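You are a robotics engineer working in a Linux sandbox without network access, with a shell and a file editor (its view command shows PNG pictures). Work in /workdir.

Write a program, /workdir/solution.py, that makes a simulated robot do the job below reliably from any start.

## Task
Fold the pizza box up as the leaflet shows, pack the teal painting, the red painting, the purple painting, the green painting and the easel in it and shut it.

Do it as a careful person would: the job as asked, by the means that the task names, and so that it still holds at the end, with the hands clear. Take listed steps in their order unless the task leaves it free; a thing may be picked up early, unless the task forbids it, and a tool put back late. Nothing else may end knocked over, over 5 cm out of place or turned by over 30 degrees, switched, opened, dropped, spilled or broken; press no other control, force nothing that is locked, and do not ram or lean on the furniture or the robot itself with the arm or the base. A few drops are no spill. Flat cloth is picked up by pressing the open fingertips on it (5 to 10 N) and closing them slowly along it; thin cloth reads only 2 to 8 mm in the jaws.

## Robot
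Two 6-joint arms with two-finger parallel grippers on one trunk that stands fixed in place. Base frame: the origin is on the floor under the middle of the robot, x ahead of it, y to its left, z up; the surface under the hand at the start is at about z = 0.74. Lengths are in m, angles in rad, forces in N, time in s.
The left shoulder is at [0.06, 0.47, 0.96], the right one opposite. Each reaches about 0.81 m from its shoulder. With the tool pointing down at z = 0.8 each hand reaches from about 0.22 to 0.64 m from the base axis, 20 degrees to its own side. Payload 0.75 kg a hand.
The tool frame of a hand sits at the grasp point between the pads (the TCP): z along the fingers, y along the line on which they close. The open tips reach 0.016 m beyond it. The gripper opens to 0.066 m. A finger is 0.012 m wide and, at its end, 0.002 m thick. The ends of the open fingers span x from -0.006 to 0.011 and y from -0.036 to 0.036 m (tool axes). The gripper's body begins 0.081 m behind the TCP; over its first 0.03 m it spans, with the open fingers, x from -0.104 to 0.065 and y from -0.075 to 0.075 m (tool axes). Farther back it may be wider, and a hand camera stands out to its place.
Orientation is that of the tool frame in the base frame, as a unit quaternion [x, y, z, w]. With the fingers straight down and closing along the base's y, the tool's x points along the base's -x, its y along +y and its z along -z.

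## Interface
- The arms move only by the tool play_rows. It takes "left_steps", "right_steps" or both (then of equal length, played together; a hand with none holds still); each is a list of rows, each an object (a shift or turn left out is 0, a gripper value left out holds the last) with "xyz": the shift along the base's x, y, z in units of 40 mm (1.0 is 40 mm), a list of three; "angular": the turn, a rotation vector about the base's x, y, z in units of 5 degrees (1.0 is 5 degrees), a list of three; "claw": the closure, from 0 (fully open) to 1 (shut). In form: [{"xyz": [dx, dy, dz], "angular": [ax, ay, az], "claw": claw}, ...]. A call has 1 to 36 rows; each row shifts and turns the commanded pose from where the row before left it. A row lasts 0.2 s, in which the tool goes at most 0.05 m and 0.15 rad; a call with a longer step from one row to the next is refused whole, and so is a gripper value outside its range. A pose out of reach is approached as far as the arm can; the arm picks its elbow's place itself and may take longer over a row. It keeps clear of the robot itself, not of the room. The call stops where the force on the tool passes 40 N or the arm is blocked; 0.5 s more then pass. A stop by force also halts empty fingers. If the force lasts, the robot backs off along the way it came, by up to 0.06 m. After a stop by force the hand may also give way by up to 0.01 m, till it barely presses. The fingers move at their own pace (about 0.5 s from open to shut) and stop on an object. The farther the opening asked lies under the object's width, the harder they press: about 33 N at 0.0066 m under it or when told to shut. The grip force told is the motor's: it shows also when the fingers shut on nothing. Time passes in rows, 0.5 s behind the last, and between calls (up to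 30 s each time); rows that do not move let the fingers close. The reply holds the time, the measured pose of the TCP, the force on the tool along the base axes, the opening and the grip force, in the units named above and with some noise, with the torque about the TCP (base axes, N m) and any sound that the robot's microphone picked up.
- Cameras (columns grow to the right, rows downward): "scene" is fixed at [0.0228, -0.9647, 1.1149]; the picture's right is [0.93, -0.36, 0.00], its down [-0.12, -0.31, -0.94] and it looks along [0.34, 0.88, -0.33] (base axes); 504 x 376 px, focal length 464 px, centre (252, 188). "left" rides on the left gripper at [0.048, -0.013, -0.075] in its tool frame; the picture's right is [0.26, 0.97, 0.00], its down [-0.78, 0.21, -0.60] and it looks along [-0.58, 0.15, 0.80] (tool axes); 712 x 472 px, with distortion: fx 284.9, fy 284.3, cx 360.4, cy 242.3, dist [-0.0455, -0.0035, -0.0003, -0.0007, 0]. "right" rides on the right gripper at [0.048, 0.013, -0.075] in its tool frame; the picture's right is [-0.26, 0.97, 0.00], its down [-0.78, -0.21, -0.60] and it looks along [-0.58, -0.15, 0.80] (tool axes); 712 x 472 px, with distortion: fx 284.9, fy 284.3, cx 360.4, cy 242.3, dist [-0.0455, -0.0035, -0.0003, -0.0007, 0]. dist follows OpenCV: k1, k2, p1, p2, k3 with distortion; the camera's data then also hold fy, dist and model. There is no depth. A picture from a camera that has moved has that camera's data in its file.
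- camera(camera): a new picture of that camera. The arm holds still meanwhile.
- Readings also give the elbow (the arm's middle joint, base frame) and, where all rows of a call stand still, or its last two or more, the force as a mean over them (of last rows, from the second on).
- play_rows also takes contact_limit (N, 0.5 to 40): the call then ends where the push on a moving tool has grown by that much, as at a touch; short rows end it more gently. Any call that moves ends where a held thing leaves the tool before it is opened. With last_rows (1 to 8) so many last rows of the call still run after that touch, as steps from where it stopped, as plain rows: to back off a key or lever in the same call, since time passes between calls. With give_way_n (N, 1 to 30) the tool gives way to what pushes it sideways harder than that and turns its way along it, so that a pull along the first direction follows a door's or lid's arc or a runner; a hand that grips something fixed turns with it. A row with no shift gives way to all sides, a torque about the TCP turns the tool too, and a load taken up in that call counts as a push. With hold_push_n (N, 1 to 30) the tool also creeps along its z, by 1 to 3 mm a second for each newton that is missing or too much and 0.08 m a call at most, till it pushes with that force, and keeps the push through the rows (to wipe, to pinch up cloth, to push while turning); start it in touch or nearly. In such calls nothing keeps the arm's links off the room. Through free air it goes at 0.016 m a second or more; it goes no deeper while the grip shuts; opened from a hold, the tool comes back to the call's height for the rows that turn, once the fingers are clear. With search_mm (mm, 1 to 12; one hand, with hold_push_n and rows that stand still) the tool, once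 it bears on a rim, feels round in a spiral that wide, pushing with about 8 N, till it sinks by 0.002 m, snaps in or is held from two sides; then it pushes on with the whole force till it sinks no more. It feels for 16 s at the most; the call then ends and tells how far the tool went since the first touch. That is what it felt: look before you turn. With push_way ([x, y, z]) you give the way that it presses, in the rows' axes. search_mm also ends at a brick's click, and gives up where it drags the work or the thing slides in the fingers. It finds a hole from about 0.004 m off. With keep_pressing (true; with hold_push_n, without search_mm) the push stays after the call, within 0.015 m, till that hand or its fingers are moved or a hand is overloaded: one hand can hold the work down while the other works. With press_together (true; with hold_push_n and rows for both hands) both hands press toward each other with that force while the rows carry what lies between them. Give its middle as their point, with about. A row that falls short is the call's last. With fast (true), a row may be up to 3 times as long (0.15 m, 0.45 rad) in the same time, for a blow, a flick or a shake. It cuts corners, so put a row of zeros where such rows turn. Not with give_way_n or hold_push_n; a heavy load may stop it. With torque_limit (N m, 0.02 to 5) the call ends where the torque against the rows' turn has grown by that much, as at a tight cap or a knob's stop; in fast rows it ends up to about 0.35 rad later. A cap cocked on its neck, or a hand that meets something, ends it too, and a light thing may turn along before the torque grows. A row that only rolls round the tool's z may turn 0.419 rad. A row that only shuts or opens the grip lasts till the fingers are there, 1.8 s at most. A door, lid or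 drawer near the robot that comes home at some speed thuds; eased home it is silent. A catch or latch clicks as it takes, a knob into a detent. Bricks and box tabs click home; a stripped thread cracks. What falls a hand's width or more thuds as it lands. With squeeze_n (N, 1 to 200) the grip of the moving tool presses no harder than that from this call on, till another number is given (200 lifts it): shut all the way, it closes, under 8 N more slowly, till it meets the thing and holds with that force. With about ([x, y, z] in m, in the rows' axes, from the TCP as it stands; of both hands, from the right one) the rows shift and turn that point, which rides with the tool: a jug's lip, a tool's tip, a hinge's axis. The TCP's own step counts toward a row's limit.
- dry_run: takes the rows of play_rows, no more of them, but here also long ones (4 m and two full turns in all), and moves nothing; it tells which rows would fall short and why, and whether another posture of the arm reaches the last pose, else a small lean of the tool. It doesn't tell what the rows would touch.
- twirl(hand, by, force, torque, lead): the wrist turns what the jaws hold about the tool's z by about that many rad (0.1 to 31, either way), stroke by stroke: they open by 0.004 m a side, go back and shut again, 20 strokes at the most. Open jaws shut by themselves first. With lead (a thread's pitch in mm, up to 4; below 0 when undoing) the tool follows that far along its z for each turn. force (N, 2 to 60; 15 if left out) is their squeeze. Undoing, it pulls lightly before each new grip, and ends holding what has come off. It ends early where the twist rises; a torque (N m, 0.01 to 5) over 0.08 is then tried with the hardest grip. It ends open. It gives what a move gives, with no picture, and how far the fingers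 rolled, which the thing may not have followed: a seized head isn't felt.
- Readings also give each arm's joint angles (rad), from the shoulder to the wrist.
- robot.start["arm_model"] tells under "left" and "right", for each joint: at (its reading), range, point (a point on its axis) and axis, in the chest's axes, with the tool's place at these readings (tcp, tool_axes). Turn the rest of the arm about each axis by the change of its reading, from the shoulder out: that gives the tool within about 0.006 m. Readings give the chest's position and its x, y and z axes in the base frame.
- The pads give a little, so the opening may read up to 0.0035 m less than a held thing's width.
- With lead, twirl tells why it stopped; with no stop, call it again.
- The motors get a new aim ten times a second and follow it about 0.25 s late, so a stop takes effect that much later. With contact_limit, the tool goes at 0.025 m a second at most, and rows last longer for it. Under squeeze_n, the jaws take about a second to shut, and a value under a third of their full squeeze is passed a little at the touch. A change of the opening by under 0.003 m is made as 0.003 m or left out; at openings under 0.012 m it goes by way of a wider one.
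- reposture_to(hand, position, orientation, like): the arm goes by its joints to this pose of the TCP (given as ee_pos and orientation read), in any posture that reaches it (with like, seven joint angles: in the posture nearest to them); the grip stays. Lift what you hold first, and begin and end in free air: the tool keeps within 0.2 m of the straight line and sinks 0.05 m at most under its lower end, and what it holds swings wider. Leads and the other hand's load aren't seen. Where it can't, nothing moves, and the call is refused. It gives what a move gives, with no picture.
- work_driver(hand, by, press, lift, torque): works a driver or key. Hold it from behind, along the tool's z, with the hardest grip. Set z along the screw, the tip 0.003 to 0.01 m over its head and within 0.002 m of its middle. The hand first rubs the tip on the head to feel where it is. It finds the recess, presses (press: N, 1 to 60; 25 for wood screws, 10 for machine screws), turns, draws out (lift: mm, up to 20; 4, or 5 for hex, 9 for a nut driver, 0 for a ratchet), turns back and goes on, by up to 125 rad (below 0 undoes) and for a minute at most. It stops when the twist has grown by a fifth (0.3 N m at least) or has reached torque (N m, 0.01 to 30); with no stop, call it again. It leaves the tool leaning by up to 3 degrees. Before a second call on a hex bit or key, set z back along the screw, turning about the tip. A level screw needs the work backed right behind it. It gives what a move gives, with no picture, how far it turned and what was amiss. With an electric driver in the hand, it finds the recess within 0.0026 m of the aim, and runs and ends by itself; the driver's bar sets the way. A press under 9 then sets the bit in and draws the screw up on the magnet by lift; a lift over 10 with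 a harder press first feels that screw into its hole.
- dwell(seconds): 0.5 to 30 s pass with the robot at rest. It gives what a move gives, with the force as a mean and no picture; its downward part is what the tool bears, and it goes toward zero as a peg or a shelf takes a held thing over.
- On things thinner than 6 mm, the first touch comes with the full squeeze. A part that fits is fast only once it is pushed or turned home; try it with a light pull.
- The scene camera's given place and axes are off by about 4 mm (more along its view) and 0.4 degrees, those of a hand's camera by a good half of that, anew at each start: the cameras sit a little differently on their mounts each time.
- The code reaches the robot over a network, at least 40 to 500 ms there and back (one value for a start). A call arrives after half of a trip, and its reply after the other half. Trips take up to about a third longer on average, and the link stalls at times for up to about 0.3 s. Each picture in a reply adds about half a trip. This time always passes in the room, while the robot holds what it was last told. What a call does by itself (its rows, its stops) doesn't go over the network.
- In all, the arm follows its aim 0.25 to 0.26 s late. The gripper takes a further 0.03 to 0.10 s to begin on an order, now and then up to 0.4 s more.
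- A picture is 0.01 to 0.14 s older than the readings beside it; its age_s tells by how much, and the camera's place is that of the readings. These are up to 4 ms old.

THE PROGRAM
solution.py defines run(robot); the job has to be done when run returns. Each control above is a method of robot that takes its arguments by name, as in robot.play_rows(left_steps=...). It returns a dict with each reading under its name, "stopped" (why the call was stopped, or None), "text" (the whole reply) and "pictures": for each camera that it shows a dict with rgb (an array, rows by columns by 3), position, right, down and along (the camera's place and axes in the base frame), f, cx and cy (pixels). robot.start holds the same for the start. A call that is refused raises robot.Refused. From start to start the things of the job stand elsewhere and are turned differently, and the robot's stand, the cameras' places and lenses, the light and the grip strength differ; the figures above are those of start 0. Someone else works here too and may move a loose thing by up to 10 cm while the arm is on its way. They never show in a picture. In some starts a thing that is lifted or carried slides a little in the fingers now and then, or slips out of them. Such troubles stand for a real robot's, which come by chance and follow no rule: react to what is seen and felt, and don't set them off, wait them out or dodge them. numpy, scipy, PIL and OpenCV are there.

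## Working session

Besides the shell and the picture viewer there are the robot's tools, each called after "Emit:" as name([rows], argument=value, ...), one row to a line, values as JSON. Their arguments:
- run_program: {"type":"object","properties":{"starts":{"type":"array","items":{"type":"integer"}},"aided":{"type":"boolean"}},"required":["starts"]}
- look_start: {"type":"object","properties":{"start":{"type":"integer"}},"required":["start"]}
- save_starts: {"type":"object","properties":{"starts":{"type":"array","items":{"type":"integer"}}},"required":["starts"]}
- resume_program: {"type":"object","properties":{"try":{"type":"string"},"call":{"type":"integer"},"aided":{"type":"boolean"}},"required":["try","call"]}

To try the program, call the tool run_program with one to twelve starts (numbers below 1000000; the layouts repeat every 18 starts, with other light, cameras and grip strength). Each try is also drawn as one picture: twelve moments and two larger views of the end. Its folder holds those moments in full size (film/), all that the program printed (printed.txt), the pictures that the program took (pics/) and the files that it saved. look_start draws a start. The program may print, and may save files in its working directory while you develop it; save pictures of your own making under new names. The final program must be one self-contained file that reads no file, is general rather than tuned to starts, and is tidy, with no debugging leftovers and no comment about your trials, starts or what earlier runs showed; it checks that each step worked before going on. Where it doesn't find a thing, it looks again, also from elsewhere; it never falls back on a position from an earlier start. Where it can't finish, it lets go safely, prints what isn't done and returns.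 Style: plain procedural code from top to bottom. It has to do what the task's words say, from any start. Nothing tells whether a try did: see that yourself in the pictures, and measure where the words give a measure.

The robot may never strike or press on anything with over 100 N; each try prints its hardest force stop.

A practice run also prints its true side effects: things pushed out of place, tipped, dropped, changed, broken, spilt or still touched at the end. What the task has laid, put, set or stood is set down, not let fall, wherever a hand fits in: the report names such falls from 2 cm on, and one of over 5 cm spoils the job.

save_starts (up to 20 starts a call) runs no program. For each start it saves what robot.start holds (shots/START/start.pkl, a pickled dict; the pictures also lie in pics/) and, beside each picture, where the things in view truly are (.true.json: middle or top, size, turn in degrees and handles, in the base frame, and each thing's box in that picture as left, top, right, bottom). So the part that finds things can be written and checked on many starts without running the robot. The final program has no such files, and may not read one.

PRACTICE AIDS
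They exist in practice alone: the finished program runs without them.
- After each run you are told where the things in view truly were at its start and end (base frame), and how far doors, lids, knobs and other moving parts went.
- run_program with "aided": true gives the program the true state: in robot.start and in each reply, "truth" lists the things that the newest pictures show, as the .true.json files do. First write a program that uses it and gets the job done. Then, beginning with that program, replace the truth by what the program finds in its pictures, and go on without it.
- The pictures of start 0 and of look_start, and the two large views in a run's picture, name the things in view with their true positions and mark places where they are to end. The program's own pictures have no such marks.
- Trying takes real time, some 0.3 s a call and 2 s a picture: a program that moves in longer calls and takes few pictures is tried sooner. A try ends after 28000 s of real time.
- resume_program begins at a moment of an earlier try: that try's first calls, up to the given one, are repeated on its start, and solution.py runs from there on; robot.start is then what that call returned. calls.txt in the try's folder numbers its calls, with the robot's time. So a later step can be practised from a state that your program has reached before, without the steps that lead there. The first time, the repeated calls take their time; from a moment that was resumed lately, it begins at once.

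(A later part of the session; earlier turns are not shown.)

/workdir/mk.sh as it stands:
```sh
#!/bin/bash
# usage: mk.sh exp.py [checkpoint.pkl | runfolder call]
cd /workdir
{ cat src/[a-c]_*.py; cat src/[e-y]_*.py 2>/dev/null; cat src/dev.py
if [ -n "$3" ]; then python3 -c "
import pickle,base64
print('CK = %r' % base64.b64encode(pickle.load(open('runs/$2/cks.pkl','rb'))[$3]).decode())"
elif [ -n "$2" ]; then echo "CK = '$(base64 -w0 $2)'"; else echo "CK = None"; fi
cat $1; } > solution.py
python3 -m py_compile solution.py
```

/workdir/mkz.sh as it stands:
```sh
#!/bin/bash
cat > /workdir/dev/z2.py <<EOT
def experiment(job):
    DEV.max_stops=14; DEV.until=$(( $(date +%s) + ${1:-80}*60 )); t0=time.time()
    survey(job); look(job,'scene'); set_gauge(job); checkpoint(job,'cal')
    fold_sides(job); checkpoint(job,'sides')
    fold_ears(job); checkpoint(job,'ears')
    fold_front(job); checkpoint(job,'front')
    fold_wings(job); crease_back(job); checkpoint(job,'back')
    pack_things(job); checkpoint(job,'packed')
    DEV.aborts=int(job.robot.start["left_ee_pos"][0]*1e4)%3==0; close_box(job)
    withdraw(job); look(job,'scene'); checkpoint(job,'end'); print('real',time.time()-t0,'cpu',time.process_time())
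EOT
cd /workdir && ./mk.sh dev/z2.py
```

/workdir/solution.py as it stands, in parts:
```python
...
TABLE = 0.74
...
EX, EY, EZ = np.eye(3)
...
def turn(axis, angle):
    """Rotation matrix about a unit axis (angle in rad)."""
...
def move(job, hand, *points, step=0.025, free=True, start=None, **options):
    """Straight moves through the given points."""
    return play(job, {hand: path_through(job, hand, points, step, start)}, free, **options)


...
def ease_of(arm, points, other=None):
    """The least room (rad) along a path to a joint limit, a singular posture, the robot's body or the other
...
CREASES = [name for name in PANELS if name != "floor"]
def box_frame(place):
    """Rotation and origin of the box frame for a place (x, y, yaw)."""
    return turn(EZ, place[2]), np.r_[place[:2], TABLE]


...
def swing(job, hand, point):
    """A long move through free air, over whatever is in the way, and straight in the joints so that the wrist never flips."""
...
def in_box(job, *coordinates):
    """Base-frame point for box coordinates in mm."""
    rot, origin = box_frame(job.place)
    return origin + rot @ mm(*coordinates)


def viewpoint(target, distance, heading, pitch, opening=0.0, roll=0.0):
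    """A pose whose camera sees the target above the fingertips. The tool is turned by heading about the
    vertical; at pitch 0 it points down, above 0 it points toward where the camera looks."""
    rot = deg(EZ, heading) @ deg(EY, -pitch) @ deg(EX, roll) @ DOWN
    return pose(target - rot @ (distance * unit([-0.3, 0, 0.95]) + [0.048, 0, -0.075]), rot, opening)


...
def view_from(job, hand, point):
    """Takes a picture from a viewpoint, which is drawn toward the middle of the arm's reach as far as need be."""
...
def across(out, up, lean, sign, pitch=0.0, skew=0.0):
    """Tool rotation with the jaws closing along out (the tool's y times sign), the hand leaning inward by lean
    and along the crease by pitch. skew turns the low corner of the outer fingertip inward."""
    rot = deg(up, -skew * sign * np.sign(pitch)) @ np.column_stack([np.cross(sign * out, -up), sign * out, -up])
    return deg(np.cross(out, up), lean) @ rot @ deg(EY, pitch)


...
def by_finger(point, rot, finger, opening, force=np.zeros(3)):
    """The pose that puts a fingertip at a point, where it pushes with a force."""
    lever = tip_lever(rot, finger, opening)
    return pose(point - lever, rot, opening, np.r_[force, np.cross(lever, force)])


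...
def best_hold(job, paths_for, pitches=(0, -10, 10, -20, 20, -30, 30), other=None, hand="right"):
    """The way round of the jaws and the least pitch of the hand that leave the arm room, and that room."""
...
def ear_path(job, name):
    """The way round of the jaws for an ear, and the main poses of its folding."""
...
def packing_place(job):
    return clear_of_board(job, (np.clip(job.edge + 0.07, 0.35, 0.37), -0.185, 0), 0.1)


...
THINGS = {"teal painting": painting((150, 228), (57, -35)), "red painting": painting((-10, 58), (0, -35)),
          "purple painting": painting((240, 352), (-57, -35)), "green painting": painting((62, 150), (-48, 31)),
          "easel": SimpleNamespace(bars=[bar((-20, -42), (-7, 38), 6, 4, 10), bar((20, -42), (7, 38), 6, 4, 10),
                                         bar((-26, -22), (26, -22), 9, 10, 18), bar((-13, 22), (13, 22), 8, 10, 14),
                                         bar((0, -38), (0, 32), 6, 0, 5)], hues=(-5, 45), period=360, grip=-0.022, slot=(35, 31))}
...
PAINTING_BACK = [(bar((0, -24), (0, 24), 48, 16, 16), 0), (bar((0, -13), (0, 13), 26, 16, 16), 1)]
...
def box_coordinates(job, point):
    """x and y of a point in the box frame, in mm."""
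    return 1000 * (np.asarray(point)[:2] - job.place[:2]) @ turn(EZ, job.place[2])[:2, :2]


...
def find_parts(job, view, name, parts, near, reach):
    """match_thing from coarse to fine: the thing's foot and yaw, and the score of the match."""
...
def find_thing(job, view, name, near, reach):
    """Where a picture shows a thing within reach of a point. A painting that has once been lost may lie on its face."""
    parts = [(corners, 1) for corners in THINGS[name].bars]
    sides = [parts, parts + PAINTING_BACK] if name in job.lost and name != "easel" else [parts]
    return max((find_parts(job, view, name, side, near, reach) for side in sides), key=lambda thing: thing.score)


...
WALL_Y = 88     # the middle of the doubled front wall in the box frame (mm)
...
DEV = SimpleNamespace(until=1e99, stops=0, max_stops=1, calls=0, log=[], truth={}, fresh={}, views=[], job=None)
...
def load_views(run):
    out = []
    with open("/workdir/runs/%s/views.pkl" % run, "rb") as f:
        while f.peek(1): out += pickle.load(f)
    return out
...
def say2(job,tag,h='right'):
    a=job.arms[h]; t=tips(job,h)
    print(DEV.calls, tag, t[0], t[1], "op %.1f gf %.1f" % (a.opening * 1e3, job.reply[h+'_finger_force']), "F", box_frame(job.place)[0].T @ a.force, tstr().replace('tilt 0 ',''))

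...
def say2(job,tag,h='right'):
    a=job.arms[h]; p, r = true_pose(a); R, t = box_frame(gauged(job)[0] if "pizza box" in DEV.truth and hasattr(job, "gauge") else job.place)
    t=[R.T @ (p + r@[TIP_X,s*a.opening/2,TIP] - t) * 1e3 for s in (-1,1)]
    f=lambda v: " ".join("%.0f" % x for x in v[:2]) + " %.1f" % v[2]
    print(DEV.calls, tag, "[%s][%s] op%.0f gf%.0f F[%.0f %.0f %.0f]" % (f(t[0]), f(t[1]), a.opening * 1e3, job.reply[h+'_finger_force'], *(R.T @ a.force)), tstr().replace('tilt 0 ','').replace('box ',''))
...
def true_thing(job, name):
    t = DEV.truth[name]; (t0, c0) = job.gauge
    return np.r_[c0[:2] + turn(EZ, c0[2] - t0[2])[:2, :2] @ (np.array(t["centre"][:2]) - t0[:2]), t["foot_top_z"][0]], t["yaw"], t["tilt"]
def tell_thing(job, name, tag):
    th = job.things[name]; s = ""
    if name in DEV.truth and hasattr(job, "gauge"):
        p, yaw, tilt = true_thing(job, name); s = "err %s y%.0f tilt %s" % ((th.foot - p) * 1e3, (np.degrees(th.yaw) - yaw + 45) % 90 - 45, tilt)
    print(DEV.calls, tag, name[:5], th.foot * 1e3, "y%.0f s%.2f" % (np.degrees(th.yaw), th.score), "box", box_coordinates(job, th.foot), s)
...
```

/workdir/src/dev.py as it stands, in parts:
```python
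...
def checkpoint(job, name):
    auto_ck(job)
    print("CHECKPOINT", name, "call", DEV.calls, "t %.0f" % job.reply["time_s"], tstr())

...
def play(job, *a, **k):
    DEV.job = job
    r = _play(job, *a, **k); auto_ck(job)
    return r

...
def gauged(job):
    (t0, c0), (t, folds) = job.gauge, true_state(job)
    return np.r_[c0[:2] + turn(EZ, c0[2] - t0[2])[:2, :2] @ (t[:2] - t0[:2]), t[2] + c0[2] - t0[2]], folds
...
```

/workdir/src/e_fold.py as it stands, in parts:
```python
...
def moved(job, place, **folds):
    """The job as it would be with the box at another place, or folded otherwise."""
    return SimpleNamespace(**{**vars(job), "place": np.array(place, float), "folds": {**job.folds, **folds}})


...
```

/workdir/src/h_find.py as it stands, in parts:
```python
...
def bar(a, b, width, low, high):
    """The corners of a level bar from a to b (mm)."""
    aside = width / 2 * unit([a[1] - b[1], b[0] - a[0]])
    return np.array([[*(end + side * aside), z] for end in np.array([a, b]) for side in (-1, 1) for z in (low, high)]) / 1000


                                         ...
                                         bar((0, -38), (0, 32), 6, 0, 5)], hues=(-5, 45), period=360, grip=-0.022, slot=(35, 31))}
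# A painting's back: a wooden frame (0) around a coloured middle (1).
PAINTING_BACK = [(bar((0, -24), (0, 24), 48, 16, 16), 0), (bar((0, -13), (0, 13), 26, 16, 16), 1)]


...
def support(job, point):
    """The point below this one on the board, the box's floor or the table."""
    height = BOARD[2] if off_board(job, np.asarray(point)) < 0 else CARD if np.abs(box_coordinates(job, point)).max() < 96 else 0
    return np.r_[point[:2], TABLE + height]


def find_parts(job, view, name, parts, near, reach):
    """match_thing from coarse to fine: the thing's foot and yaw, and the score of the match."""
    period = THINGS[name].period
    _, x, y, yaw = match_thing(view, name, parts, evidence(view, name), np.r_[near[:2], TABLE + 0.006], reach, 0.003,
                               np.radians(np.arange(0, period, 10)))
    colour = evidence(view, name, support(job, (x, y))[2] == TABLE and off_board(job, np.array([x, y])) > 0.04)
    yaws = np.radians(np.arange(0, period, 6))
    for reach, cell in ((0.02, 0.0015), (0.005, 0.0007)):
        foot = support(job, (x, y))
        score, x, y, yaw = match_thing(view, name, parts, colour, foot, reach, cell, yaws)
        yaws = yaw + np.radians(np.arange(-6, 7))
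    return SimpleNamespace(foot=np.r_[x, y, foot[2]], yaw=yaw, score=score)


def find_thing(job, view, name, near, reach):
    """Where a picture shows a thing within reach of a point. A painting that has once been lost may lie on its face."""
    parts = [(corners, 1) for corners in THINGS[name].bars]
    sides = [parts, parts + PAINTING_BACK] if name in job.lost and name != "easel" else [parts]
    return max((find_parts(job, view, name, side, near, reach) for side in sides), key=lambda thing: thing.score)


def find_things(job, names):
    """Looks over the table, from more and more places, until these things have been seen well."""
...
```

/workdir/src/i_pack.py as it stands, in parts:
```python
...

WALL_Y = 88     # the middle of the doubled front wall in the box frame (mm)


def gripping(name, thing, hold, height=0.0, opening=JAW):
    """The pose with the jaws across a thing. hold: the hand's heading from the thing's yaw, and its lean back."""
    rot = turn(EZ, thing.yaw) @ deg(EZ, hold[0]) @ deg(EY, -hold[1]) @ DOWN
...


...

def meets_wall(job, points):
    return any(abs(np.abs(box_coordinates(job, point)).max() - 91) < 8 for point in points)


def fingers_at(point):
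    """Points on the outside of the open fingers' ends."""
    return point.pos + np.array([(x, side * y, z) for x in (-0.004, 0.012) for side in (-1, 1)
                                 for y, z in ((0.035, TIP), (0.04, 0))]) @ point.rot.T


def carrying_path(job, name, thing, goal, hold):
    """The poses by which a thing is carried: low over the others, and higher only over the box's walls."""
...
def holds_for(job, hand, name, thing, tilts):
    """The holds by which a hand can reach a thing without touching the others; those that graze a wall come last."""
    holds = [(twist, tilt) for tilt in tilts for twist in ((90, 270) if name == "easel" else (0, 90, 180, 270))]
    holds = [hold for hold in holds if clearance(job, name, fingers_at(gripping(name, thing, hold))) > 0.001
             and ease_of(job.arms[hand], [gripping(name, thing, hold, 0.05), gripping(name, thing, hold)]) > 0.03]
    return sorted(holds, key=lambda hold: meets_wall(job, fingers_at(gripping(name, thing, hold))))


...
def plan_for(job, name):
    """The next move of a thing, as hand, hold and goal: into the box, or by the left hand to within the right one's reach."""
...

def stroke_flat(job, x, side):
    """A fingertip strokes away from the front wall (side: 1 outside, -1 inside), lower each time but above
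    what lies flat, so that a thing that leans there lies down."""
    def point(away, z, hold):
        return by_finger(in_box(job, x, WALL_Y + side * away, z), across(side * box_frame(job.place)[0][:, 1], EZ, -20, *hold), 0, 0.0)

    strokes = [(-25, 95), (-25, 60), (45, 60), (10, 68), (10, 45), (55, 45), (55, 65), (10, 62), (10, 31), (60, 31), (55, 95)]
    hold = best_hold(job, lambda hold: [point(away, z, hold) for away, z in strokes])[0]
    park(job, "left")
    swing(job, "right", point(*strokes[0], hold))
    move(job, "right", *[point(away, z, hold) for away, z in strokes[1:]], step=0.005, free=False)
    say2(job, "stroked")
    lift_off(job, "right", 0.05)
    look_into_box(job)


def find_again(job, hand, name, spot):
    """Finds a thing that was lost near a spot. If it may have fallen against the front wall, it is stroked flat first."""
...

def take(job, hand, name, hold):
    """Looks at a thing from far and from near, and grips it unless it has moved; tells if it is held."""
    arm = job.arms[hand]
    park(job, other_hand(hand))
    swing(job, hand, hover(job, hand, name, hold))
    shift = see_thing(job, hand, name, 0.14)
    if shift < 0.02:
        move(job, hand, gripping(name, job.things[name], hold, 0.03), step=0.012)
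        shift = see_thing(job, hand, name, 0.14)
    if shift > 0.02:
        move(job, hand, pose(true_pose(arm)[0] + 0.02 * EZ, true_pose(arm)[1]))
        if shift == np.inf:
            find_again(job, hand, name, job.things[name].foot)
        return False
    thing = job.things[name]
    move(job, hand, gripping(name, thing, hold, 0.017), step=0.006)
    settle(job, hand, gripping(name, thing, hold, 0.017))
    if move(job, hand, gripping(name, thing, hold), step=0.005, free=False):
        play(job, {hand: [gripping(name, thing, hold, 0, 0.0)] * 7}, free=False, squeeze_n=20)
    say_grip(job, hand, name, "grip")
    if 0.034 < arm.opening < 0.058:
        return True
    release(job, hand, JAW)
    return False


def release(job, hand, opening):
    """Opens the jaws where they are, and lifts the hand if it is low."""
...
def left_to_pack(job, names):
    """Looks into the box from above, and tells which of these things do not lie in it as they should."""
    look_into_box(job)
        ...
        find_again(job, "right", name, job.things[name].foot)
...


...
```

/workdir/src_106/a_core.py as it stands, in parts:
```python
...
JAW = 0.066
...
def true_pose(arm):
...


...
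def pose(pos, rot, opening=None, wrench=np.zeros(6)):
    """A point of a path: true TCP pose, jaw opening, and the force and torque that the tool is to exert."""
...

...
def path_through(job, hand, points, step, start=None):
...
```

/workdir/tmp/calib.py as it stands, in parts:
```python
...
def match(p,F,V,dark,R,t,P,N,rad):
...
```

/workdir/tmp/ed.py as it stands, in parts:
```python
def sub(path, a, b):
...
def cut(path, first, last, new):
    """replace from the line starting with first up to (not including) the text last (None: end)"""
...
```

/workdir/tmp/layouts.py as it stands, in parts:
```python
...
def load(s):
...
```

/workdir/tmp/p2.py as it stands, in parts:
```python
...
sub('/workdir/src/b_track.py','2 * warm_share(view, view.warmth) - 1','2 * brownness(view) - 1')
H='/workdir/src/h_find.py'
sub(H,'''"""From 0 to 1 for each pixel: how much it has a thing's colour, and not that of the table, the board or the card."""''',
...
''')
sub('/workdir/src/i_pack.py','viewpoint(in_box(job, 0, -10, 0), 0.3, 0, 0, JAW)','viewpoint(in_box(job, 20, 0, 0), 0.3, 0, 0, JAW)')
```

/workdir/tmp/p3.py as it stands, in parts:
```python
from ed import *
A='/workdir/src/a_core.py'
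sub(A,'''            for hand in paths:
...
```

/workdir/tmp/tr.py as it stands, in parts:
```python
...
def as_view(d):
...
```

```bash
cd /workdir/tmp && cat > fd.py <<'EOT'
from tr import *
import solution as S
print=S._print
V=load_views('106_start37'); cks=pickle.load(open('/workdir/runs/106_start37/cks.pkl','rb')); st=pickle.loads(cks[max(cks)])[0]
job=SimpleNamespace(place=st['place'],board=st['board'],lost=set(THINGS),gauge=st['gauge'])
for d in V:
    t=d['truth'].get('teal painting')
    if d['call']<915 and d['call'] not in (710,713): continue
    v=as_view(d); DEV.truth=d['truth']; p,yaw,tilt=true_thing(job,'teal painting')
    th=find_thing(job,v,'teal painting',p+[0.02,-0.03,0],0.14)
    print(d['call'],d['camera'],'tilt',tilt,'s%.2f'%th.score,'err',(th.foot-p)*1e3,'yaw %.0f'%((np.degrees(th.yaw)-yaw+45)%90-45),box_coordinates(job,th.foot))
# false positives of the back
rows=[]
for run in ('106_start20','106_start22','106_start35'):
    V=load_views(run); cks=pickle.load(open('/workdir/runs/%s/cks.pkl'%run,'rb')); st=pickle.loads(cks[max(cks)])[0]
    job=SimpleNamespace(place=st['place'],board=st['board'],lost=set(THINGS),gauge=st['gauge'])
    for d in [d for d in V if d['call']>690][::5]:
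        v=as_view(d); near=v.pos+v.rot[:,2]*(v.pos[2]-TABLE)/-v.rot[2,2]; near=(near+v.pos)/2
        out=[]
        for n in list(THINGS)[:4]:
            parts=[(c,1) for c in THINGS[n].bars]
            a=find_parts(job,v,n,parts,near,0.2); b=find_parts(job,v,n,parts+PAINTING_BACK,near,0.2)
            out.append('%.2f/%.2f'%(a.score,b.score))
        print(run,d['call'],out)
    del V
EOT
python3 fd.py; cat > er.py <<'EOT'
from tr import *
import solution as S
print=S._print
for run in ('106_start20','106_start29','106_start33','106_start42','106_start50'):
    cks=pickle.load(open('/workdir/runs/%s/cks.pkl'%run,'rb')); 
    import re
    c=int(re.search(r'CHECKPOINT ears call (\d+)',open('/workdir/runs/%s/dev.txt'%run).read())[1])
    job=SimpleNamespace(**pickle.loads(cks[c])[0])
    print(run,job.place,[(n,ear_path(job,n)[0],round(ease_of(job.arms['right'],ear_path(job,n)[1]),2)) for n in CREASES if 'ear' in n.split()])
    job.place=packing_place(job)
    for side in (1,-1):
      for x in (-90,0,90):
        def point(away, z, hold): return by_finger(in_box(job, x, WALL_Y + side * away, z), across(side * box_frame(job.place)[0][:, 1], EZ, -20, *hold), 0, 0.0)
        strokes = [(-25, 95), (-25, 60), (45, 60), (10, 68), (10, 45), (55, 45), (55, 65), (10, 62), (10, 31), (60, 31), (55, 95)]
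        print('   ',side,x,best_hold(job, lambda hold: [point(away, z, hold) for away, z in strokes]),end='')
    print()
EOT
python3 er.py
```

```text
710 left tilt 68 s0.79 err [  8.  -11.1   0. ] yaw 32 [-1.8 95.8]
713 right tilt 68 s0.34 err [8.8 5.9 0. ] yaw 23 [ -0.6 112.8]
916 left tilt 68 s0.00 err [ 179.4 -147.5    0. ] yaw -14 [166.6 -44.3]
918 left tilt 68 s0.80 err [  9.4 -11.1   0. ] yaw 37 [-0.4 95.8]
921 right tilt 68 s0.35 err [9.5 5.2 0. ] yaw 22 [  0.1 112.1]
924 right tilt 68 s0.49 err [8.6 1.4 0. ] yaw 23 [ -0.9 108.3]
926 right tilt 180 s0.70 err [ 1.3 -0.7  0. ] yaw 1 [ 27.7 155.7]
930 left tilt 180 s0.69 err [-1.  0.  0.] yaw -2 [ 25.4 156.4]
932 left tilt 180 s0.48 err [-1.8  0.7  0. ] yaw -1 [ 24.6 157.1]
934 left tilt 180 s0.00 err [ 110.6 -152.6    0. ] yaw -4 [133.7   1.4]
936 left tilt 180 s0.56 err [-0.2 -0.8  0. ] yaw -1 [ 26.2 155.6]
938 left tilt 180 s0.83 err [-4.  0.  0.] yaw -1 [ 22.4 156.5]
941 right tilt 180 s0.71 err [1.2 0.  0. ] yaw -2 [ 27.6 156.4]
943 right tilt 180 s0.70 err [ 1.2 -0.7  0. ] yaw -2 [ 27.6 155.7]
945 right tilt 180 s0.16 err [-7.7 24.8  0. ] yaw 16 [ 19.3 181.4]
106_start20 698 ['0.00/0.00', '0.00/0.00', '0.00/0.00', '0.00/0.00']
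106_start20 734 ['0.96/-0.56', '0.06/0.06', '0.55/0.00', '0.00/0.00']
106_start20 755 ['0.95/-0.60', '0.03/0.01', '0.00/0.00', '0.00/0.00']
106_start20 789 ['0.92/-0.04', '0.75/-0.42', '0.00/0.00', '0.00/0.00']
106_start20 809 ['0.91/-0.36', '0.81/-0.30', '0.00/0.00', '0.00/0.00']
106_start20 846 ['0.94/-0.29', '0.86/-0.56', '0.97/-0.59', '0.00/0.00']
106_start20 854 ['0.00/0.01', '0.00/0.00', '0.00/0.00', '0.93/-0.62']
106_start20 885 ['0.94/-0.29', '0.86/-0.31', '0.97/-0.59', '0.96/-0.59']
106_start20 895 ['0.00/0.00', '0.00/0.00', '0.00/0.00', '0.00/0.00']
106_start20 926 ['0.94/-0.43', '0.86/-0.45', '0.97/-0.59', '0.96/-0.61']
106_start20 932 ['0.91/-0.36', '0.84/-0.35', '0.95/-0.57', '0.97/-0.57']
106_start20 998 ['0.00/0.00', '0.00/0.00', '0.00/0.00', '0.00/0.00']
106_start22 698 ['0.00/0.00', '0.00/0.00', '0.00/0.00', '0.00/0.00']
106_start22 719 ['0.00/0.00', '0.00/0.00', '0.00/0.00', '0.00/0.00']
106_start22 761 ['0.92/-0.47', '0.22/0.34', '0.90/-0.36', '0.94/-0.66']
106_start22 782 ['0.96/0.01', '0.00/0.00', '0.00/0.00', '0.00/0.00']
106_start22 812 ['0.92/-0.07', '0.85/-0.59', '0.00/0.00', '0.00/0.00']
106_start22 833 ['0.95/-0.43', '0.86/-0.50', '0.00/0.00', '0.00/0.00']
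106_start22 855 ['0.89/-0.12', '0.61/0.05', '0.95/0.00', '0.00/0.00']
106_start22 875 ['0.02/0.00', '0.00/0.00', '0.00/0.00', '0.93/-0.68']
106_start22 904 ['0.96/-0.42', '0.85/-0.51', '0.96/-0.58', '0.96/-0.60']
106_start22 912 ['0.00/0.00', '0.00/0.00', '0.00/0.00', '0.00/0.00']
106_start22 945 ['0.95/-0.44', '0.86/-0.44', '0.96/-0.59', '0.96/-0.61']
106_start22 978 ['0.94/-0.38', '0.83/-0.35', '0.95/-0.59', '0.97/-0.56']
106_start35 700 ['0.00/0.00', '0.00/0.00', '0.00/0.00', '0.00/0.00']
106_start35 722 ['0.94/-0.06', '0.00/0.00', '0.00/0.00', '0.00/0.00']
106_start35 744 ['0.00/0.00', '0.91/-0.52', '0.61/0.21', '0.94/-0.50']
106_start35 777 ['0.94/-0.40', '0.83/-0.31', '0.00/0.00', '0.00/0.00']
106_start35 797 ['0.93/-0.15', '0.71/-0.05', '0.94/0.00', '0.00/0.00']
106_start35 816 ['0.94/-0.40', '0.84/-0.32', '0.86/-0.44', '0.00/0.00']
106_start35 849 ['0.95/-0.45', '0.87/-0.47', '0.92/-0.63', '0.86/-0.43']
106_start35 855 ['0.94/-0.40', '0.85/-0.34', '0.87/-0.45', '0.97/-0.57']
106_start35 888 ['0.95/-0.39', '0.86/-0.46', '0.92/-0.40', '0.85/-0.42']
106_start35 893 ['0.95/-0.38', '0.86/-0.46', '0.92/-0.40', '0.86/-0.44']
106_start20 [ 0.4 -0.2  0.1] [('far front ear', -1, np.float64(0.34)), ('far back ear', -1, 0.5), ('near front ear', 1, np.float64(0.44)), ('near back ear', 1, np.float64(0.37))]
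    1 -90 ((1, 0), np.float64(0.31293042753774825))    1 0 ((-1, 0), np.float64(0.14886824431087375))    1 90 ((1, -30), np.float64(0.16266918151741994))    -1 -90 ((-1, 0), np.float64(0.22385295217785314))    -1 0 ((-1, 0), np.float64(0.38930598172626574))    -1 90 ((-1, 0), 0.5)
106_start29 [ 0.4 -0.3  0. ] [('far front ear', -1, np.float64(0.45)), ('far back ear', -1, 0.5), ('near front ear', 1, np.float64(0.32)), ('near back ear', 1, np.float64(0.34))]
    1 -90 ((1, 0), np.float64(0.313984525880316))    1 0 ((-1, 0), np.float64(0.14934075969771543))    1 90 ((1, -30), np.float64(0.1641570136814685))    -1 -90 ((-1, 0), np.float64(0.22446774694310914))    -1 0 ((-1, 0), np.float64(0.38974552198573575))    -1 90 ((-1, 0), 0.5)
106_start33 [ 0.4 -0.2  0.1] [('far front ear', -1, np.float64(0.37)), ('far back ear', -1, 0.5), ('near front ear', 1, np.float64(0.31)), ('near back ear', 1, np.float64(0.37))]
    1 -90 ((1, 0), np.float64(0.2884976056266815))    1 0 ((-1, 0), np.float64(0.09445546577706487))    1 90 ((-1, 30), np.float64(0.13812552021187985))    -1 -90 ((-1, 0), np.float64(0.2543500174035762))    -1 0 ((-1, 0), np.float64(0.42286883202530223))    -1 90 ((-1, 0), np.float64(0.46924199203634287))
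106_start42 [ 0.4 -0.3  0.1] [('far front ear', -1, np.float64(0.43)), ('far back ear', -1, 0.5), ('near front ear', 1, np.float64(0.4)), ('near back ear', 1, np.float64(0.35))]
    1 -90 ((1, 0), np.float64(0.31375903114823467))    1 0 ((-1, 0), np.float64(0.14894924567845313))    1 90 ((1, -30), np.float64(0.16370089482928973))    -1 -90 ((-1, 0), np.float64(0.22423617504625373))    -1 0 ((-1, 0), np.float64(0.3896101797958482))    -1 90 ((-1, 0), 0.5)
106_start50 [ 0.4 -0.2  0. ] [('far front ear', -1, np.float64(0.35)), ('far back ear', -1, 0.5), ('near front ear', 1, np.float64(0.41)), ('near back ear', 1, np.float64(0.37))]
    1 -90 ((1, 0), np.float64(0.313500629530696))    1 0 ((-1, 0), np.float64(0.15003487442516383))    1 90 ((1, -30), np.float64(0.1636021713907614))    -1 -90 ((-1, 0), np.float64(0.22385995490563035))    -1 0 ((-1, 0), np.float64(0.38917236702050706))    -1 90 ((-1, 0), 0.5)
```

```bash
cd /workdir && cat > dev/drop.py <<'EOT'
_set_down=set_down
DROPS={}
def tt(job,name):
    p,yaw,tilt=true_thing(job,name); return "%s box %s z %s tilt %s yaw %.0f"%(name[:5],box_coordinates(moved(job,gauged(job)[0]),p),np.array(DEV.truth[name]['foot_top_z'])*1e3-740,tilt,yaw)
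_see_above=find_thing
def find_thing(job,view,name,near,reach):
    t=_see_above(job,view,name,near,reach)
    if reach==0.1 and name in DEV.fresh and name in job.lost: print(DEV.calls,'   true',tt(job,name))
    return t
def set_down(job, hand, name, hold, goal):
    if hand=='right' and DROPS.get(name):
        arm, thing = job.arms[hand], job.things[name]
        y=DROPS[name].pop(0)
        if box_coordinates(job,thing.foot)[1]<y: y=2*WALL_Y-y
        path = carrying_path(job, name, thing, goal, hold)
        ys=np.array([box_coordinates(job,p.pos)[1] for p in path[1:-1]]); k=int(np.argmin(np.abs(ys-y)))+1
        p=path[k]; p=pose(p.pos+(y-ys[k-1])/1e3*box_frame(job.place)[0][:,1],p.rot,0.0)
        play(job,{hand:path_through(job, hand, path[1:2], 0.007)+path[2:k]+[p]*2},carrying=True)
        print(DEV.calls,'DROP',name,y)
        release(job, hand, JAW)
        find_again(job, hand, name, true_pose(arm)[0])
        return False
    return _set_down(job, hand, name, hold, goal)
EOT
cat dev/drop.py > dev/x43.py; cat >> dev/x43.py <<'EOT'
def experiment(job):
    DEV.max_stops=8; DEV.until=time.time()+20*60
    job.things["teal painting"]=SimpleNamespace(foot=np.r_[0.305,0.005,TABLE],yaw=np.radians(-70),score=1)
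    release(job,'left',0.058)
    DROPS.update({"teal painting":[108,70]})
    name="teal painting"
    find_things(job,[name])
    for _ in range(8):
        hand,hold,goal=plan_for(job,name); print('--',hand,hold)
        if take(job, hand, name, hold) and set_down(job, hand, name, hold, goal) and hand == "right":
            print(left_to_pack(job,[name])); break
    checkpoint(job,'end')
EOT
./mk.sh dev/x43.py 095_start33 692
```

```text
(no output)
```

Emit:
resume_program(try="095_start33", call=692, aided=true)

```text
start 33: the program ran to its end; ended at 2096 s after 196 calls; force stops 0; side effects: teal painting was let fall 4 cm into its place; picture: runs/107_start33/film.png
truly, at the start (base frame, m): pizza box middle [0.469, -0.201, 0.741], turned 164.0 degrees; teal painting middle [0.504, 0.084, 0.757], turned 8.0 degrees; pizza box inside top [0.469, -0.202, 0.743], turned 164.0 degrees; red painting middle [0.593, 0.097, 0.757], turned 9.0 degrees; purple painting middle [0.49, 0.179, 0.757], turned 7.0 degrees; green painting middle [0.58, 0.191, 0.757], turned 10.0 degrees; easel middle [0.521, 0.279, 0.758], turned 8.0 degrees; pizza box right side middle [0.353, -0.167, 0.741], turned to 0.0 degrees (shut 90.0, open 0.0); pizza box right front ear middle [0.386, -0.054, 0.741], turned to -0.0 degrees (shut 90.0, open 0.0); pizza box right back ear middle [0.322, -0.278, 0.741], turned to 0.0 degrees (shut 90.0, open 0.0); mini painting board middle [0.535, 0.185, 0.744], turned 8.0 degrees; pizza box front wall middle [0.501, -0.089, 0.741], turned to -0.0 degrees (shut 90.0, open 0.0); pizza box wall top middle [0.508, -0.063, 0.741], turned to -0.0 degrees (shut 90.0, open 0.0); pizza box inner wall middle [0.516, -0.037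, 0.741], turned to 0.0 degrees (shut 90.0, open 0.0); pizza box back wall middle [0.437, -0.312, 0.741], turned to -0.0 degrees (shut 90.0, open 0.0); pizza box right lid wing middle [0.299, -0.391, 0.741], turned to 0.0 degrees (shut 90.0, open 0.0)
truly, at the end (base frame, m): pizza box middle [0.349, -0.179, 0.741], turned -179.0 degrees; teal painting middle [0.415, -0.129, 0.768], turned 92.0 degrees; pizza box inside top [0.349, -0.181, 0.743], turned -179.0 degrees; red painting middle [0.302, 0.01, 0.748], turned -161.0 degrees; purple painting middle [0.49, 0.179, 0.757], turned 7.0 degrees; green painting middle [0.58, 0.191, 0.757], turned 10.0 degrees; easel middle [0.521, 0.279, 0.758], turned 8.0 degrees; pizza box lid flap middle [0.355, -0.443, 0.899], turned to 48.7 degrees (shut 90.0, open 0.0); pizza box right lid wing middle [0.262, -0.369, 0.84], turned to 94.2 degrees (shut 90.0, open 0.0); pizza box lid middle [0.353, -0.377, 0.824], turned to 6.3 degrees (shut 90.0, open 0.0); pizza box left lid wing middle [0.443, -0.365, 0.84], turned to 95.5 degrees (shut 90.0, open 0.0); pizza box right back ear middle [0.281, -0.271, 0.766], turned to 84.7 degrees (shut 90.0, open 0.0); pizza box back wall middle [0.351, -0.291, 0.755], turned to 33.9 degrees (shut 90.0, open 0.0); pizza box left back ear middle [0.421, -0.268, 0.766], turned to 84.7 degrees (shut 90.0, open 0.0); pizza box right side middle [0.252, -0.181, 0.766], turned to 89.6 degrees (shut 90.0, open 0.0); pizza box left side middle [0.445, -0.177, 0.766], turned to 89.6 degrees (shut 90.0, open 0.0)
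truly, parts that move: pizza box right side turns from 90 (shut) to 0 (open) degrees: 0 at the start, 0 to 89.6 on the way, 89.6 at the end; pizza box right front ear turns from 90 (shut) to 0 (open) degrees: -0 at the start, -0 to -0 on the way, -0 at the end; pizza box right back ear turns from 90 (shut) to 0 (open) degrees: 0 at the start, 0 to 84.8 on the way, 84.7 at the end; pizza box front wall turns from 90 (shut) to 0 (open) degrees: -0 at the start, -0 to 89.4 on the way, 89.4 at the end; pizza box wall top turns from 90 (shut) to 0 (open) degrees: -0 at the start, -0 to 93.7 on the way, 93.7 at the end; pizza box inner wall turns from 90 (shut) to 0 (open) degrees: 0 at the start, 0 to 85.5 on the way, 85.5 at the end; pizza box back wall turns from 90 (shut) to 0 (open) degrees: -0 at the start, -0 to 34.2 on the way, 33.9 at the end; pizza box right lid wing turns from 90 (shut) to 0 (open) degrees: 0 at the start, 0 to 94.2 on the way, 94.2 at the end
CHECKPOINT end call 888 t 2096 349 -179 y1 t0 | s90,90 fe90,90 be85,85 F89,94,86 w96,94,49 L34,6
```

```bash
cd /workdir; cat runs/107*/dev.txt | cut -c1-170
```

```text
697 found teal  [ 409.  -218.8  743. ] y3 s0.92 box [ 59.6 -37.6] err [ 1.6 -2.6  0. ] y1 tilt 0
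-- right (0, 0)
700 seen teal  [ 407.5 -217.3  743. ] y1 s0.91 box [ 58.2 -36. ] err [ 0.1 -1.1  0. ] y-1 tilt 0
702 seen teal  [ 407.5 -217.3  743. ] y0 s0.94 box [ 58.2 -36. ] err [ 0.1 -1.1  0. ] y-2 tilt 0
705 grip right tip [ 407.3 -217.4  747.1] op 49.5 F [2.  1.1 5.7] t 1736
706 DROP teal painting 68
709    true teal  box [67.2 48.5] z [ 3. 53.] tilt 90 yaw 92
above 80.85263865636209 41.28737502331077 0.3653150932442594
727 found teal  [ 425.7 -119.6  743. ] y63 s0.67 box [78.7 61.2] err [ 9.6 13.7  0. ] y-29 tilt 90
-- right (0, 0)
not seen teal painting 0.270770968991697
732    true teal  box [67.  48.9] z [ 3. 53.] tilt 90 yaw 92
above 80.51177643422658 41.64621113394587 0.317171847045288
750 found teal  [ 425.8 -119.4  743. ] y64 s0.67 box [78.8 61.4] err [ 9.7 13.9  0. ] y-28 tilt 90
-- right (0, 0)
not seen teal painting 0.26959442343636547
755    true teal  box [67.2 48.5] z [ 3. 53.] tilt 90 yaw 92
above 79.81674405083143 41.86284443247604 0.3277173519630023
773 found teal  [ 425.8 -120.2  743. ] y64 s0.67 box [78.8 60.6] err [ 9.7 13.1  0. ] y-28 tilt 90
-- right (0, 0)
not seen teal painting 0.27083940316877386
778    true teal  box [67.  48.9] z [ 3. 53.] tilt 90 yaw 92
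above 80.51416074220622 41.74618270528223 0.31536865234375
796 found teal  [ 425.8 -119.4  743. ] y64 s0.67 box [78.8 61.4] err [ 9.7 13.9  0. ] y-28 tilt 90
-- right (0, 0)
not seen teal painting 0.27228207227519047
801    true teal  box [67.2 48.5] z [ 3. 53.] tilt 90 yaw 92
above 80.51416074220622 41.74618270528223 0.3207608420670382
819 found teal  [ 426.5 -118.7  743. ] y64 s0.67 box [79.5 62.1] err [10.4 14.6  0. ] y-28 tilt 90
-- right (0, 0)
not seen teal painting 0.2682932637625114
824    true teal  box [67.2 48.5] z [ 3. 53.] tilt 90 yaw 92
above 80.49747058634874 41.0463817059278 0.32533033987880783
842 found teal  [ 425.8 -119.4  743. ] y64 s0.67 box [78.8 61.4] err [ 9.7 13.9  0. ] y-28 tilt 90
-- right (0, 0)
not seen teal painting 0.26880746810890876
847    true teal  box [67.  48.9] z [ 3. 53.] tilt 90 yaw 92
above 80.49985489432838 41.14635327726413 0.3203612691131086
865 found teal  [ 425.8 -119.4  743. ] y64 s0.67 box [78.8 61.4] err [ 9.7 13.9  0. ] y-28 tilt 90
-- right (0, 0)
not seen teal painting 0.26965627972765904
870    true teal  box [67.  48.9] z [ 3. 53.] tilt 90 yaw 92
above 80.51654505018585 41.84615427661857 0.3181892049006294
888 found teal  [ 425.8 -119.5  743. ] y64 s0.67 box [78.8 61.3] err [ 9.7 13.8  0. ] y-28 tilt 90
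CHECKPOINT end call 888 t 2096 349 -179 y1 t0 | s90,90 fe90,90 be85,85 F89,94,86 w96,94,49 L34,6
```

```bash
cd /workdir/tmp && python3 - <<'EOT'
from ed import *
S='/workdir/src/'
sub(S+'h_find.py','''# A painting's back: a wooden frame (0) around a coloured middle (1).
PAINTING_BACK = [(bar((0, -24), (0, 24), 48, 16, 16), 0), (bar((0, -13), (0, 13), 26, 16, 16), 1)]
''','''# Coloured (1) and plain (0) parts of a painting's back, a wooden frame, and of a thing that stands on edge.
PAINTING_BACK = [(bar((0, -24), (0, 24), 48, 16, 16), 0), (bar((0, -13), (0, 13), 26, 16, 16), 1)]
ON_EDGE = [(bar((0, -25), (0, 25), 16, 0, 50), 1)]
''')
sub(S+'h_find.py','''def find_parts(job, view, name, parts, near, reach):
    """match_thing from coarse to fine: the thing's foot and yaw, and the score of the match."""
    period = THINGS[name].period
''','''def find_parts(job, view, name, parts, period, near, reach):
    """match_thing from coarse to fine: the thing's foot and yaw, and the score of the match."""
''')
sub(S+'h_find.py','find_parts(job, view, name, side, near, reach) for side in sides)','find_parts(job, view, name, side, THINGS[name].period, near, reach) for side in sides)')
sub(S+'i_pack.py','''WALL_Y = 88     # the middle of the doubled front wall in the box frame (mm)


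''','')
cut(S+'i_pack.py','def meets_wall','def fingers_at','''def off_walls(job, point):
    """How far a point lies outside the middle of the box's walls (below 0: inside)."""
    return (np.abs(box_coordinates(job, point)) - [96.5, 88]).max() / 1000


''')
sub(S+'i_pack.py','key=lambda hold: meets_wall(job, fingers_at(gripping(name, thing, hold))))','key=lambda hold: any(abs(off_walls(job, point)) < 0.007 for point in fingers_at(gripping(name, thing, hold))))')
cut(S+'i_pack.py','def stroke_flat','def take(','''def stroke_flat(job, hand, thing):
    """A fingertip strokes across a thing that stands on edge, so that it lies down: away from the box's walls,
    twice, and both times above what lies flat."""
    side, way = np.sign(off_walls(job, thing.foot)), turn(EZ, thing.yaw)[:, 0]
    way = way * side * np.sign(way[:2] @ (thing.foot[:2] - job.place[:2]))

    def stroke(height, hold):
        tips = [thing.foot + along * way for along in np.r_[-0.03, -0.03:0.041:0.005, 0.04]]
        heights = [0.09] + [height if side * off_walls(job, tip) > 0.01 else 0.06 for tip in tips[1:-1]] + [0.09]
        return [by_finger(np.r_[tip[:2], TABLE + z], across(way, EZ, -20, *hold), 0, 0.0) for tip, z in zip(tips, heights)]

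    hold, room = best_hold(job, lambda hold: stroke(0.032, hold)[::4], hand=hand)
    print("stroke", hold, room, way)
    if room > 0:
        swing(job, hand, stroke(0.045, hold)[0])
        move(job, hand, *stroke(0.045, hold), *stroke(0.032, hold), step=0.007)
        say2(job, "stroked", hand)


def find_again(job, hand, name, spot):
    """Finds a thing that was lost near a spot. If it may have fallen on its edge, it is stroked flat first."""
    job.lost.add(name)
    for stroked in (False, True):
        view = view_from(job, hand, viewpoint(support(job, spot), 0.25, 0, 0, JAW))
        flat, standing = find_thing(job, view, name, spot, 0.1), find_parts(job, view, name, ON_EDGE, 180, spot, 0.1)
        print("above", box_coordinates(job, flat.foot), flat.score, box_coordinates(job, standing.foot), np.degrees(standing.yaw), standing.score)
        if stroked or standing.score < max(flat.score - 0.3, 0.2):
            break
        stroke_flat(job, hand, standing)
        spot = standing.foot
    if flat.score > 0.5:
        job.things[name] = flat
        tell_thing(job, name, "again")
    else:
        find_things(job, [name])


''')
EOT
cd /workdir && ./mkz.sh && cd tmp && cat > fs.py <<'EOT'
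from tr import *
import solution as S
print=S._print
def go(run,pick,names):
    V=load_views(run); cks=pickle.load(open('/workdir/runs/%s/cks.pkl'%run,'rb')); st=pickle.loads(cks[max(cks)])[0]
    job=SimpleNamespace(place=st['place'],board=st['board'],lost=set(THINGS),gauge=st['gauge'])
    for d in pick(V):
        v=as_view(d); DEV.truth=d['truth']
        if d['place'] is not None: job.place=d['place']
        for n in names:
            if n not in d['fresh']: continue
            p,yaw,tilt=true_thing(job,n)
            if np.linalg.norm((p-v.pos)[:2])>0.16: continue
            f=find_thing(job,v,n,p,0.1); s=find_parts(job,v,n,ON_EDGE,180,p,0.1)
            print(run,d['call'],n[:5],'tilt',tilt,'yaw',yaw,'flat %.2f'%f.score,'stand %.2f'%s.score,'err',(s.foot-p)[:2]*1e3,'yaw %.0f'%np.degrees(s.yaw),'h %.0f'%(1e3*v.pos[2]-740))
go('107_start33',lambda V:V[:14],['teal painting'])
go('106_start37',lambda V:[d for d in V if d['call'] in (713,921,924,926,941,943)],['teal painting'])
go('106_start22',lambda V:[d for d in V if d['call']>700][::9],list(THINGS))
EOT
python3 fs.py; python3 vw.py 107_start33 709,727,730 teal
```

```text
107_start33 700 teal  tilt 0 yaw -88.0 flat 0.90 stand 0.56 err [ 3.2 -2.9] yaw 1 h 196
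107_start33 702 teal  tilt 0 yaw -88.0 flat 0.93 stand 0.50 err [-15.7  -0.8] yaw 0 h 127
107_start33 709 teal  tilt 90 yaw 92.0 flat 0.37 stand 0.73 err [ 2.2 -1.5] yaw 99 h 240
107_start33 725 teal  tilt 90 yaw 92.0 flat 0.28 stand 0.76 err [ 0.7 -2.2] yaw 102 h 334
107_start33 729 teal  tilt 90 yaw 92.0 flat 0.27 stand 0.87 err [ 0.  -0.7] yaw 106 h 196
107_start33 732 teal  tilt 90 yaw 92.0 flat 0.32 stand 0.71 err [ 1.5 -1.5] yaw 100 h 240
106_start37 713 teal  tilt 68 yaw 22.0 flat 0.34 stand 0.72 err [ 3.8 -1.5] yaw 92 h 194
106_start37 921 teal  tilt 68 yaw 22.0 flat 0.35 stand 0.76 err [ 3.7 -1.6] yaw 91 h 197
106_start37 924 teal  tilt 68 yaw 22.0 flat 0.49 stand 0.62 err [ 3.8 -0.7] yaw 86 h 194
106_start37 926 teal  tilt 180 yaw -88.0 flat 0.71 stand 0.21 err [-15.6 -19.3] yaw 18 h 139
106_start37 943 teal  tilt 180 yaw -88.0 flat 0.70 stand 0.44 err [-11.3  -3.8] yaw 92 h 334
106_start22 763 purpl tilt 0 yaw -114.0 flat 0.74 stand 0.60 err [7.5 0.7] yaw 68 h 336
106_start22 763 green tilt 0 yaw -111.0 flat 0.00 stand 0.00 err [-114.4  -27.4] yaw 180 h 336
106_start22 763 easel tilt 0 yaw -113.0 flat 0.73 stand 0.35 err [-18.9   6.8] yaw 168 h 336
106_start22 812 red p tilt 0 yaw 113.0 flat 0.85 stand 0.60 err [-1.4  5.9] yaw 79 h 196
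106_start22 853 purpl tilt 0 yaw 111.0 flat 0.96 stand 0.57 err [-0.7  5.9] yaw 76 h 196
106_start22 892 green tilt 0 yaw 110.0 flat 0.96 stand 0.55 err [-2.2  9.7] yaw 84 h 126
106_start22 929 easel tilt 0 yaw -159.0 flat 0.81 stand 0.39 err [-0.7 22.5] yaw 8 h 124
```

View /workdir/tmp/a.png

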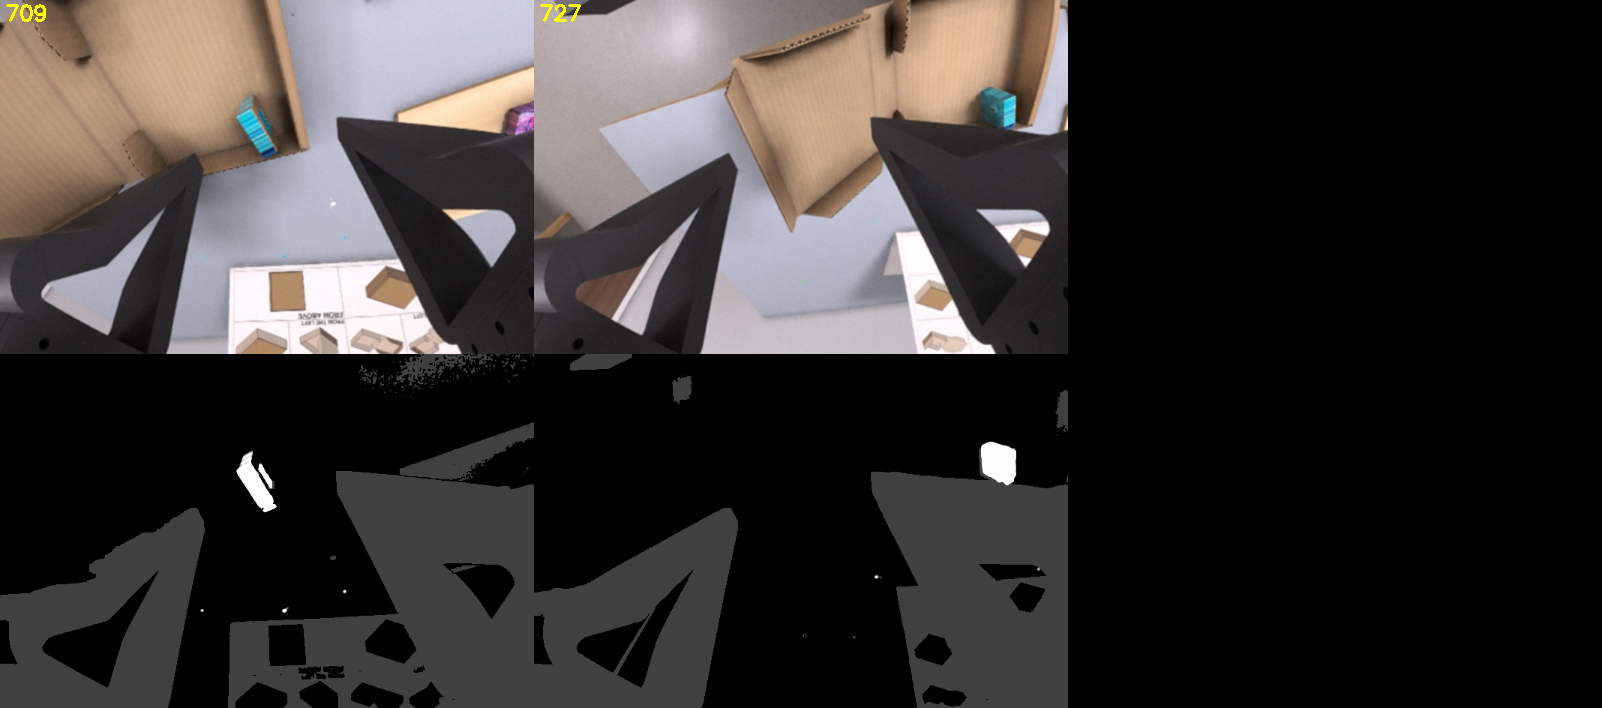

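```bash
cd /workdir && sed -i 's/max(flat.score - 0.3, 0.2)/max(flat.score - 0.15, 0.2)/' src/i_pack.py && cat dev/drop.py > dev/x43.py; cat >> dev/x43.py <<'EOT'
def experiment(job):
    DEV.max_stops=8; DEV.until=time.time()+20*60
    job.things["red painting"]=SimpleNamespace(foot=np.r_[0.302,0.01,TABLE],yaw=np.radians(-70),score=1)
    release(job,'left',0.058)
    DROPS.update({"red painting":[106,100,72]})
    name="red painting"
    for _ in range(8):
        hand,hold,goal=plan_for(job,name); print('--',hand,hold)
        if take(job, hand, name, hold) and set_down(job, hand, name, hold, goal) and hand == "right":
            print(left_to_pack(job,[name,"teal painting"])); break
    checkpoint(job,'end')
EOT
sed -i 's/        if box_coordinates(job,thing.foot)\[1\]<y: y=2\*WALL_Y-y/        if box_coordinates(job,thing.foot)[1]<y: y=min(y,176-y)/' dev/drop.py dev/x43.py; ./mk.sh dev/x43.py 095_start33 692
```

```text
(no output)
```

Emit:
resume_program(try="095_start33", call=692, aided=true)

```text
start 33: the program ran to its end; ended at 1825 s after 58 calls; force stops 0; side effects: mini red on the floor; mini red was dropped, not set down; picture: runs/108_start33/film.png
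truly, at the start (base frame, m): pizza box middle [0.469, -0.201, 0.741], turned 164.0 degrees; teal painting middle [0.504, 0.084, 0.757], turned 8.0 degrees; pizza box inside top [0.469, -0.202, 0.743], turned 164.0 degrees; red painting middle [0.593, 0.097, 0.757], turned 9.0 degrees; purple painting middle [0.49, 0.179, 0.757], turned 7.0 degrees; green painting middle [0.58, 0.191, 0.757], turned 10.0 degrees; easel middle [0.521, 0.279, 0.758], turned 8.0 degrees; pizza box right side middle [0.353, -0.167, 0.741], turned to 0.0 degrees (shut 90.0, open 0.0); pizza box right front ear middle [0.386, -0.054, 0.741], turned to -0.0 degrees (shut 90.0, open 0.0); pizza box right back ear middle [0.322, -0.278, 0.741], turned to 0.0 degrees (shut 90.0, open 0.0); mini painting board middle [0.535, 0.185, 0.744], turned 8.0 degrees; pizza box front wall middle [0.501, -0.089, 0.741], turned to -0.0 degrees (shut 90.0, open 0.0); pizza box wall top middle [0.508, -0.063, 0.741], turned to -0.0 degrees (shut 90.0, open 0.0); pizza box inner wall middle [0.516, -0.037, 0.741], turned to 0.0 degrees (shut 90.0, open 0.0); pizza box back wall middle [0.437, -0.312, 0.741], turned to -0.0 degrees (shut 90.0, open 0.0); pizza box right lid wing middle [0.299, -0.391, 0.741], turned to 0.0 degrees (shut 90.0, open 0.0)
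truly, at the end (base frame, m): pizza box middle [0.349, -0.179, 0.741], turned -179.0 degrees; teal painting middle [0.407, -0.212, 0.751], turned -88.0 degrees; pizza box inside top [0.349, -0.181, 0.743], turned -179.0 degrees; red painting middle [0.303, -0.51, 0.025], turned 55.0 degrees; purple painting middle [0.49, 0.179, 0.757], turned 7.0 degrees; green painting middle [0.58, 0.191, 0.757], turned 10.0 degrees; easel middle [0.521, 0.279, 0.758], turned 8.0 degrees; pizza box lid flap middle [0.355, -0.442, 0.901], turned to 48.7 degrees (shut 90.0, open 0.0); pizza box right lid wing middle [0.262, -0.369, 0.841], turned to 94.2 degrees (shut 90.0, open 0.0); pizza box lid middle [0.353, -0.376, 0.825], turned to 6.4 degrees (shut 90.0, open 0.0); pizza box left lid wing middle [0.443, -0.364, 0.841], turned to 95.5 degrees (shut 90.0, open 0.0); pizza box right back ear middle [0.281, -0.271, 0.766], turned to 84.8 degrees (shut 90.0, open 0.0); pizza box back wall middle [0.351, -0.291, 0.755], turned to 34.2 degrees (shut 90.0, open 0.0); pizza box left back ear middle [0.42, -0.268, 0.766], turned to 84.8 degrees (shut 90.0, open 0.0); pizza box right side middle [0.252, -0.181, 0.766], turned to 89.6 degrees (shut 90.0, open 0.0); pizza box left side middle [0.445, -0.177, 0.766], turned to 89.6 degrees (shut 90.0, open 0.0)
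truly, parts that move: pizza box right side turns from 90 (shut) to 0 (open) degrees: 0 at the start, 0 to 89.6 on the way, 89.6 at the end; pizza box right front ear turns from 90 (shut) to 0 (open) degrees: -0 at the start, -0 to 89.6 on the way, 89.6 at the end; pizza box right back ear turns from 90 (shut) to 0 (open) degrees: 0 at the start, 0 to 84.8 on the way, 84.8 at the end; pizza box front wall turns from 90 (shut) to 0 (open) degrees: -0 at the start, -0 to 89.4 on the way, 89.4 at the end; pizza box wall top turns from 90 (shut) to 0 (open) degrees: -0 at the start, -0 to 93.7 on the way, 93.7 at the end; pizza box inner wall turns from 90 (shut) to 0 (open) degrees: 0 at the start, 0 to 85.5 on the way, 85.5 at the end; pizza box back wall turns from 90 (shut) to 0 (open) degrees: -0 at the start, -0 to 34.2 on the way, 34.2 at the end; pizza box right lid wing turns from 90 (shut) to 0 (open) degrees: 0 at the start, 0 to 94.2 on the way, 94.2 at the end
FAILED not found: the red painting
```

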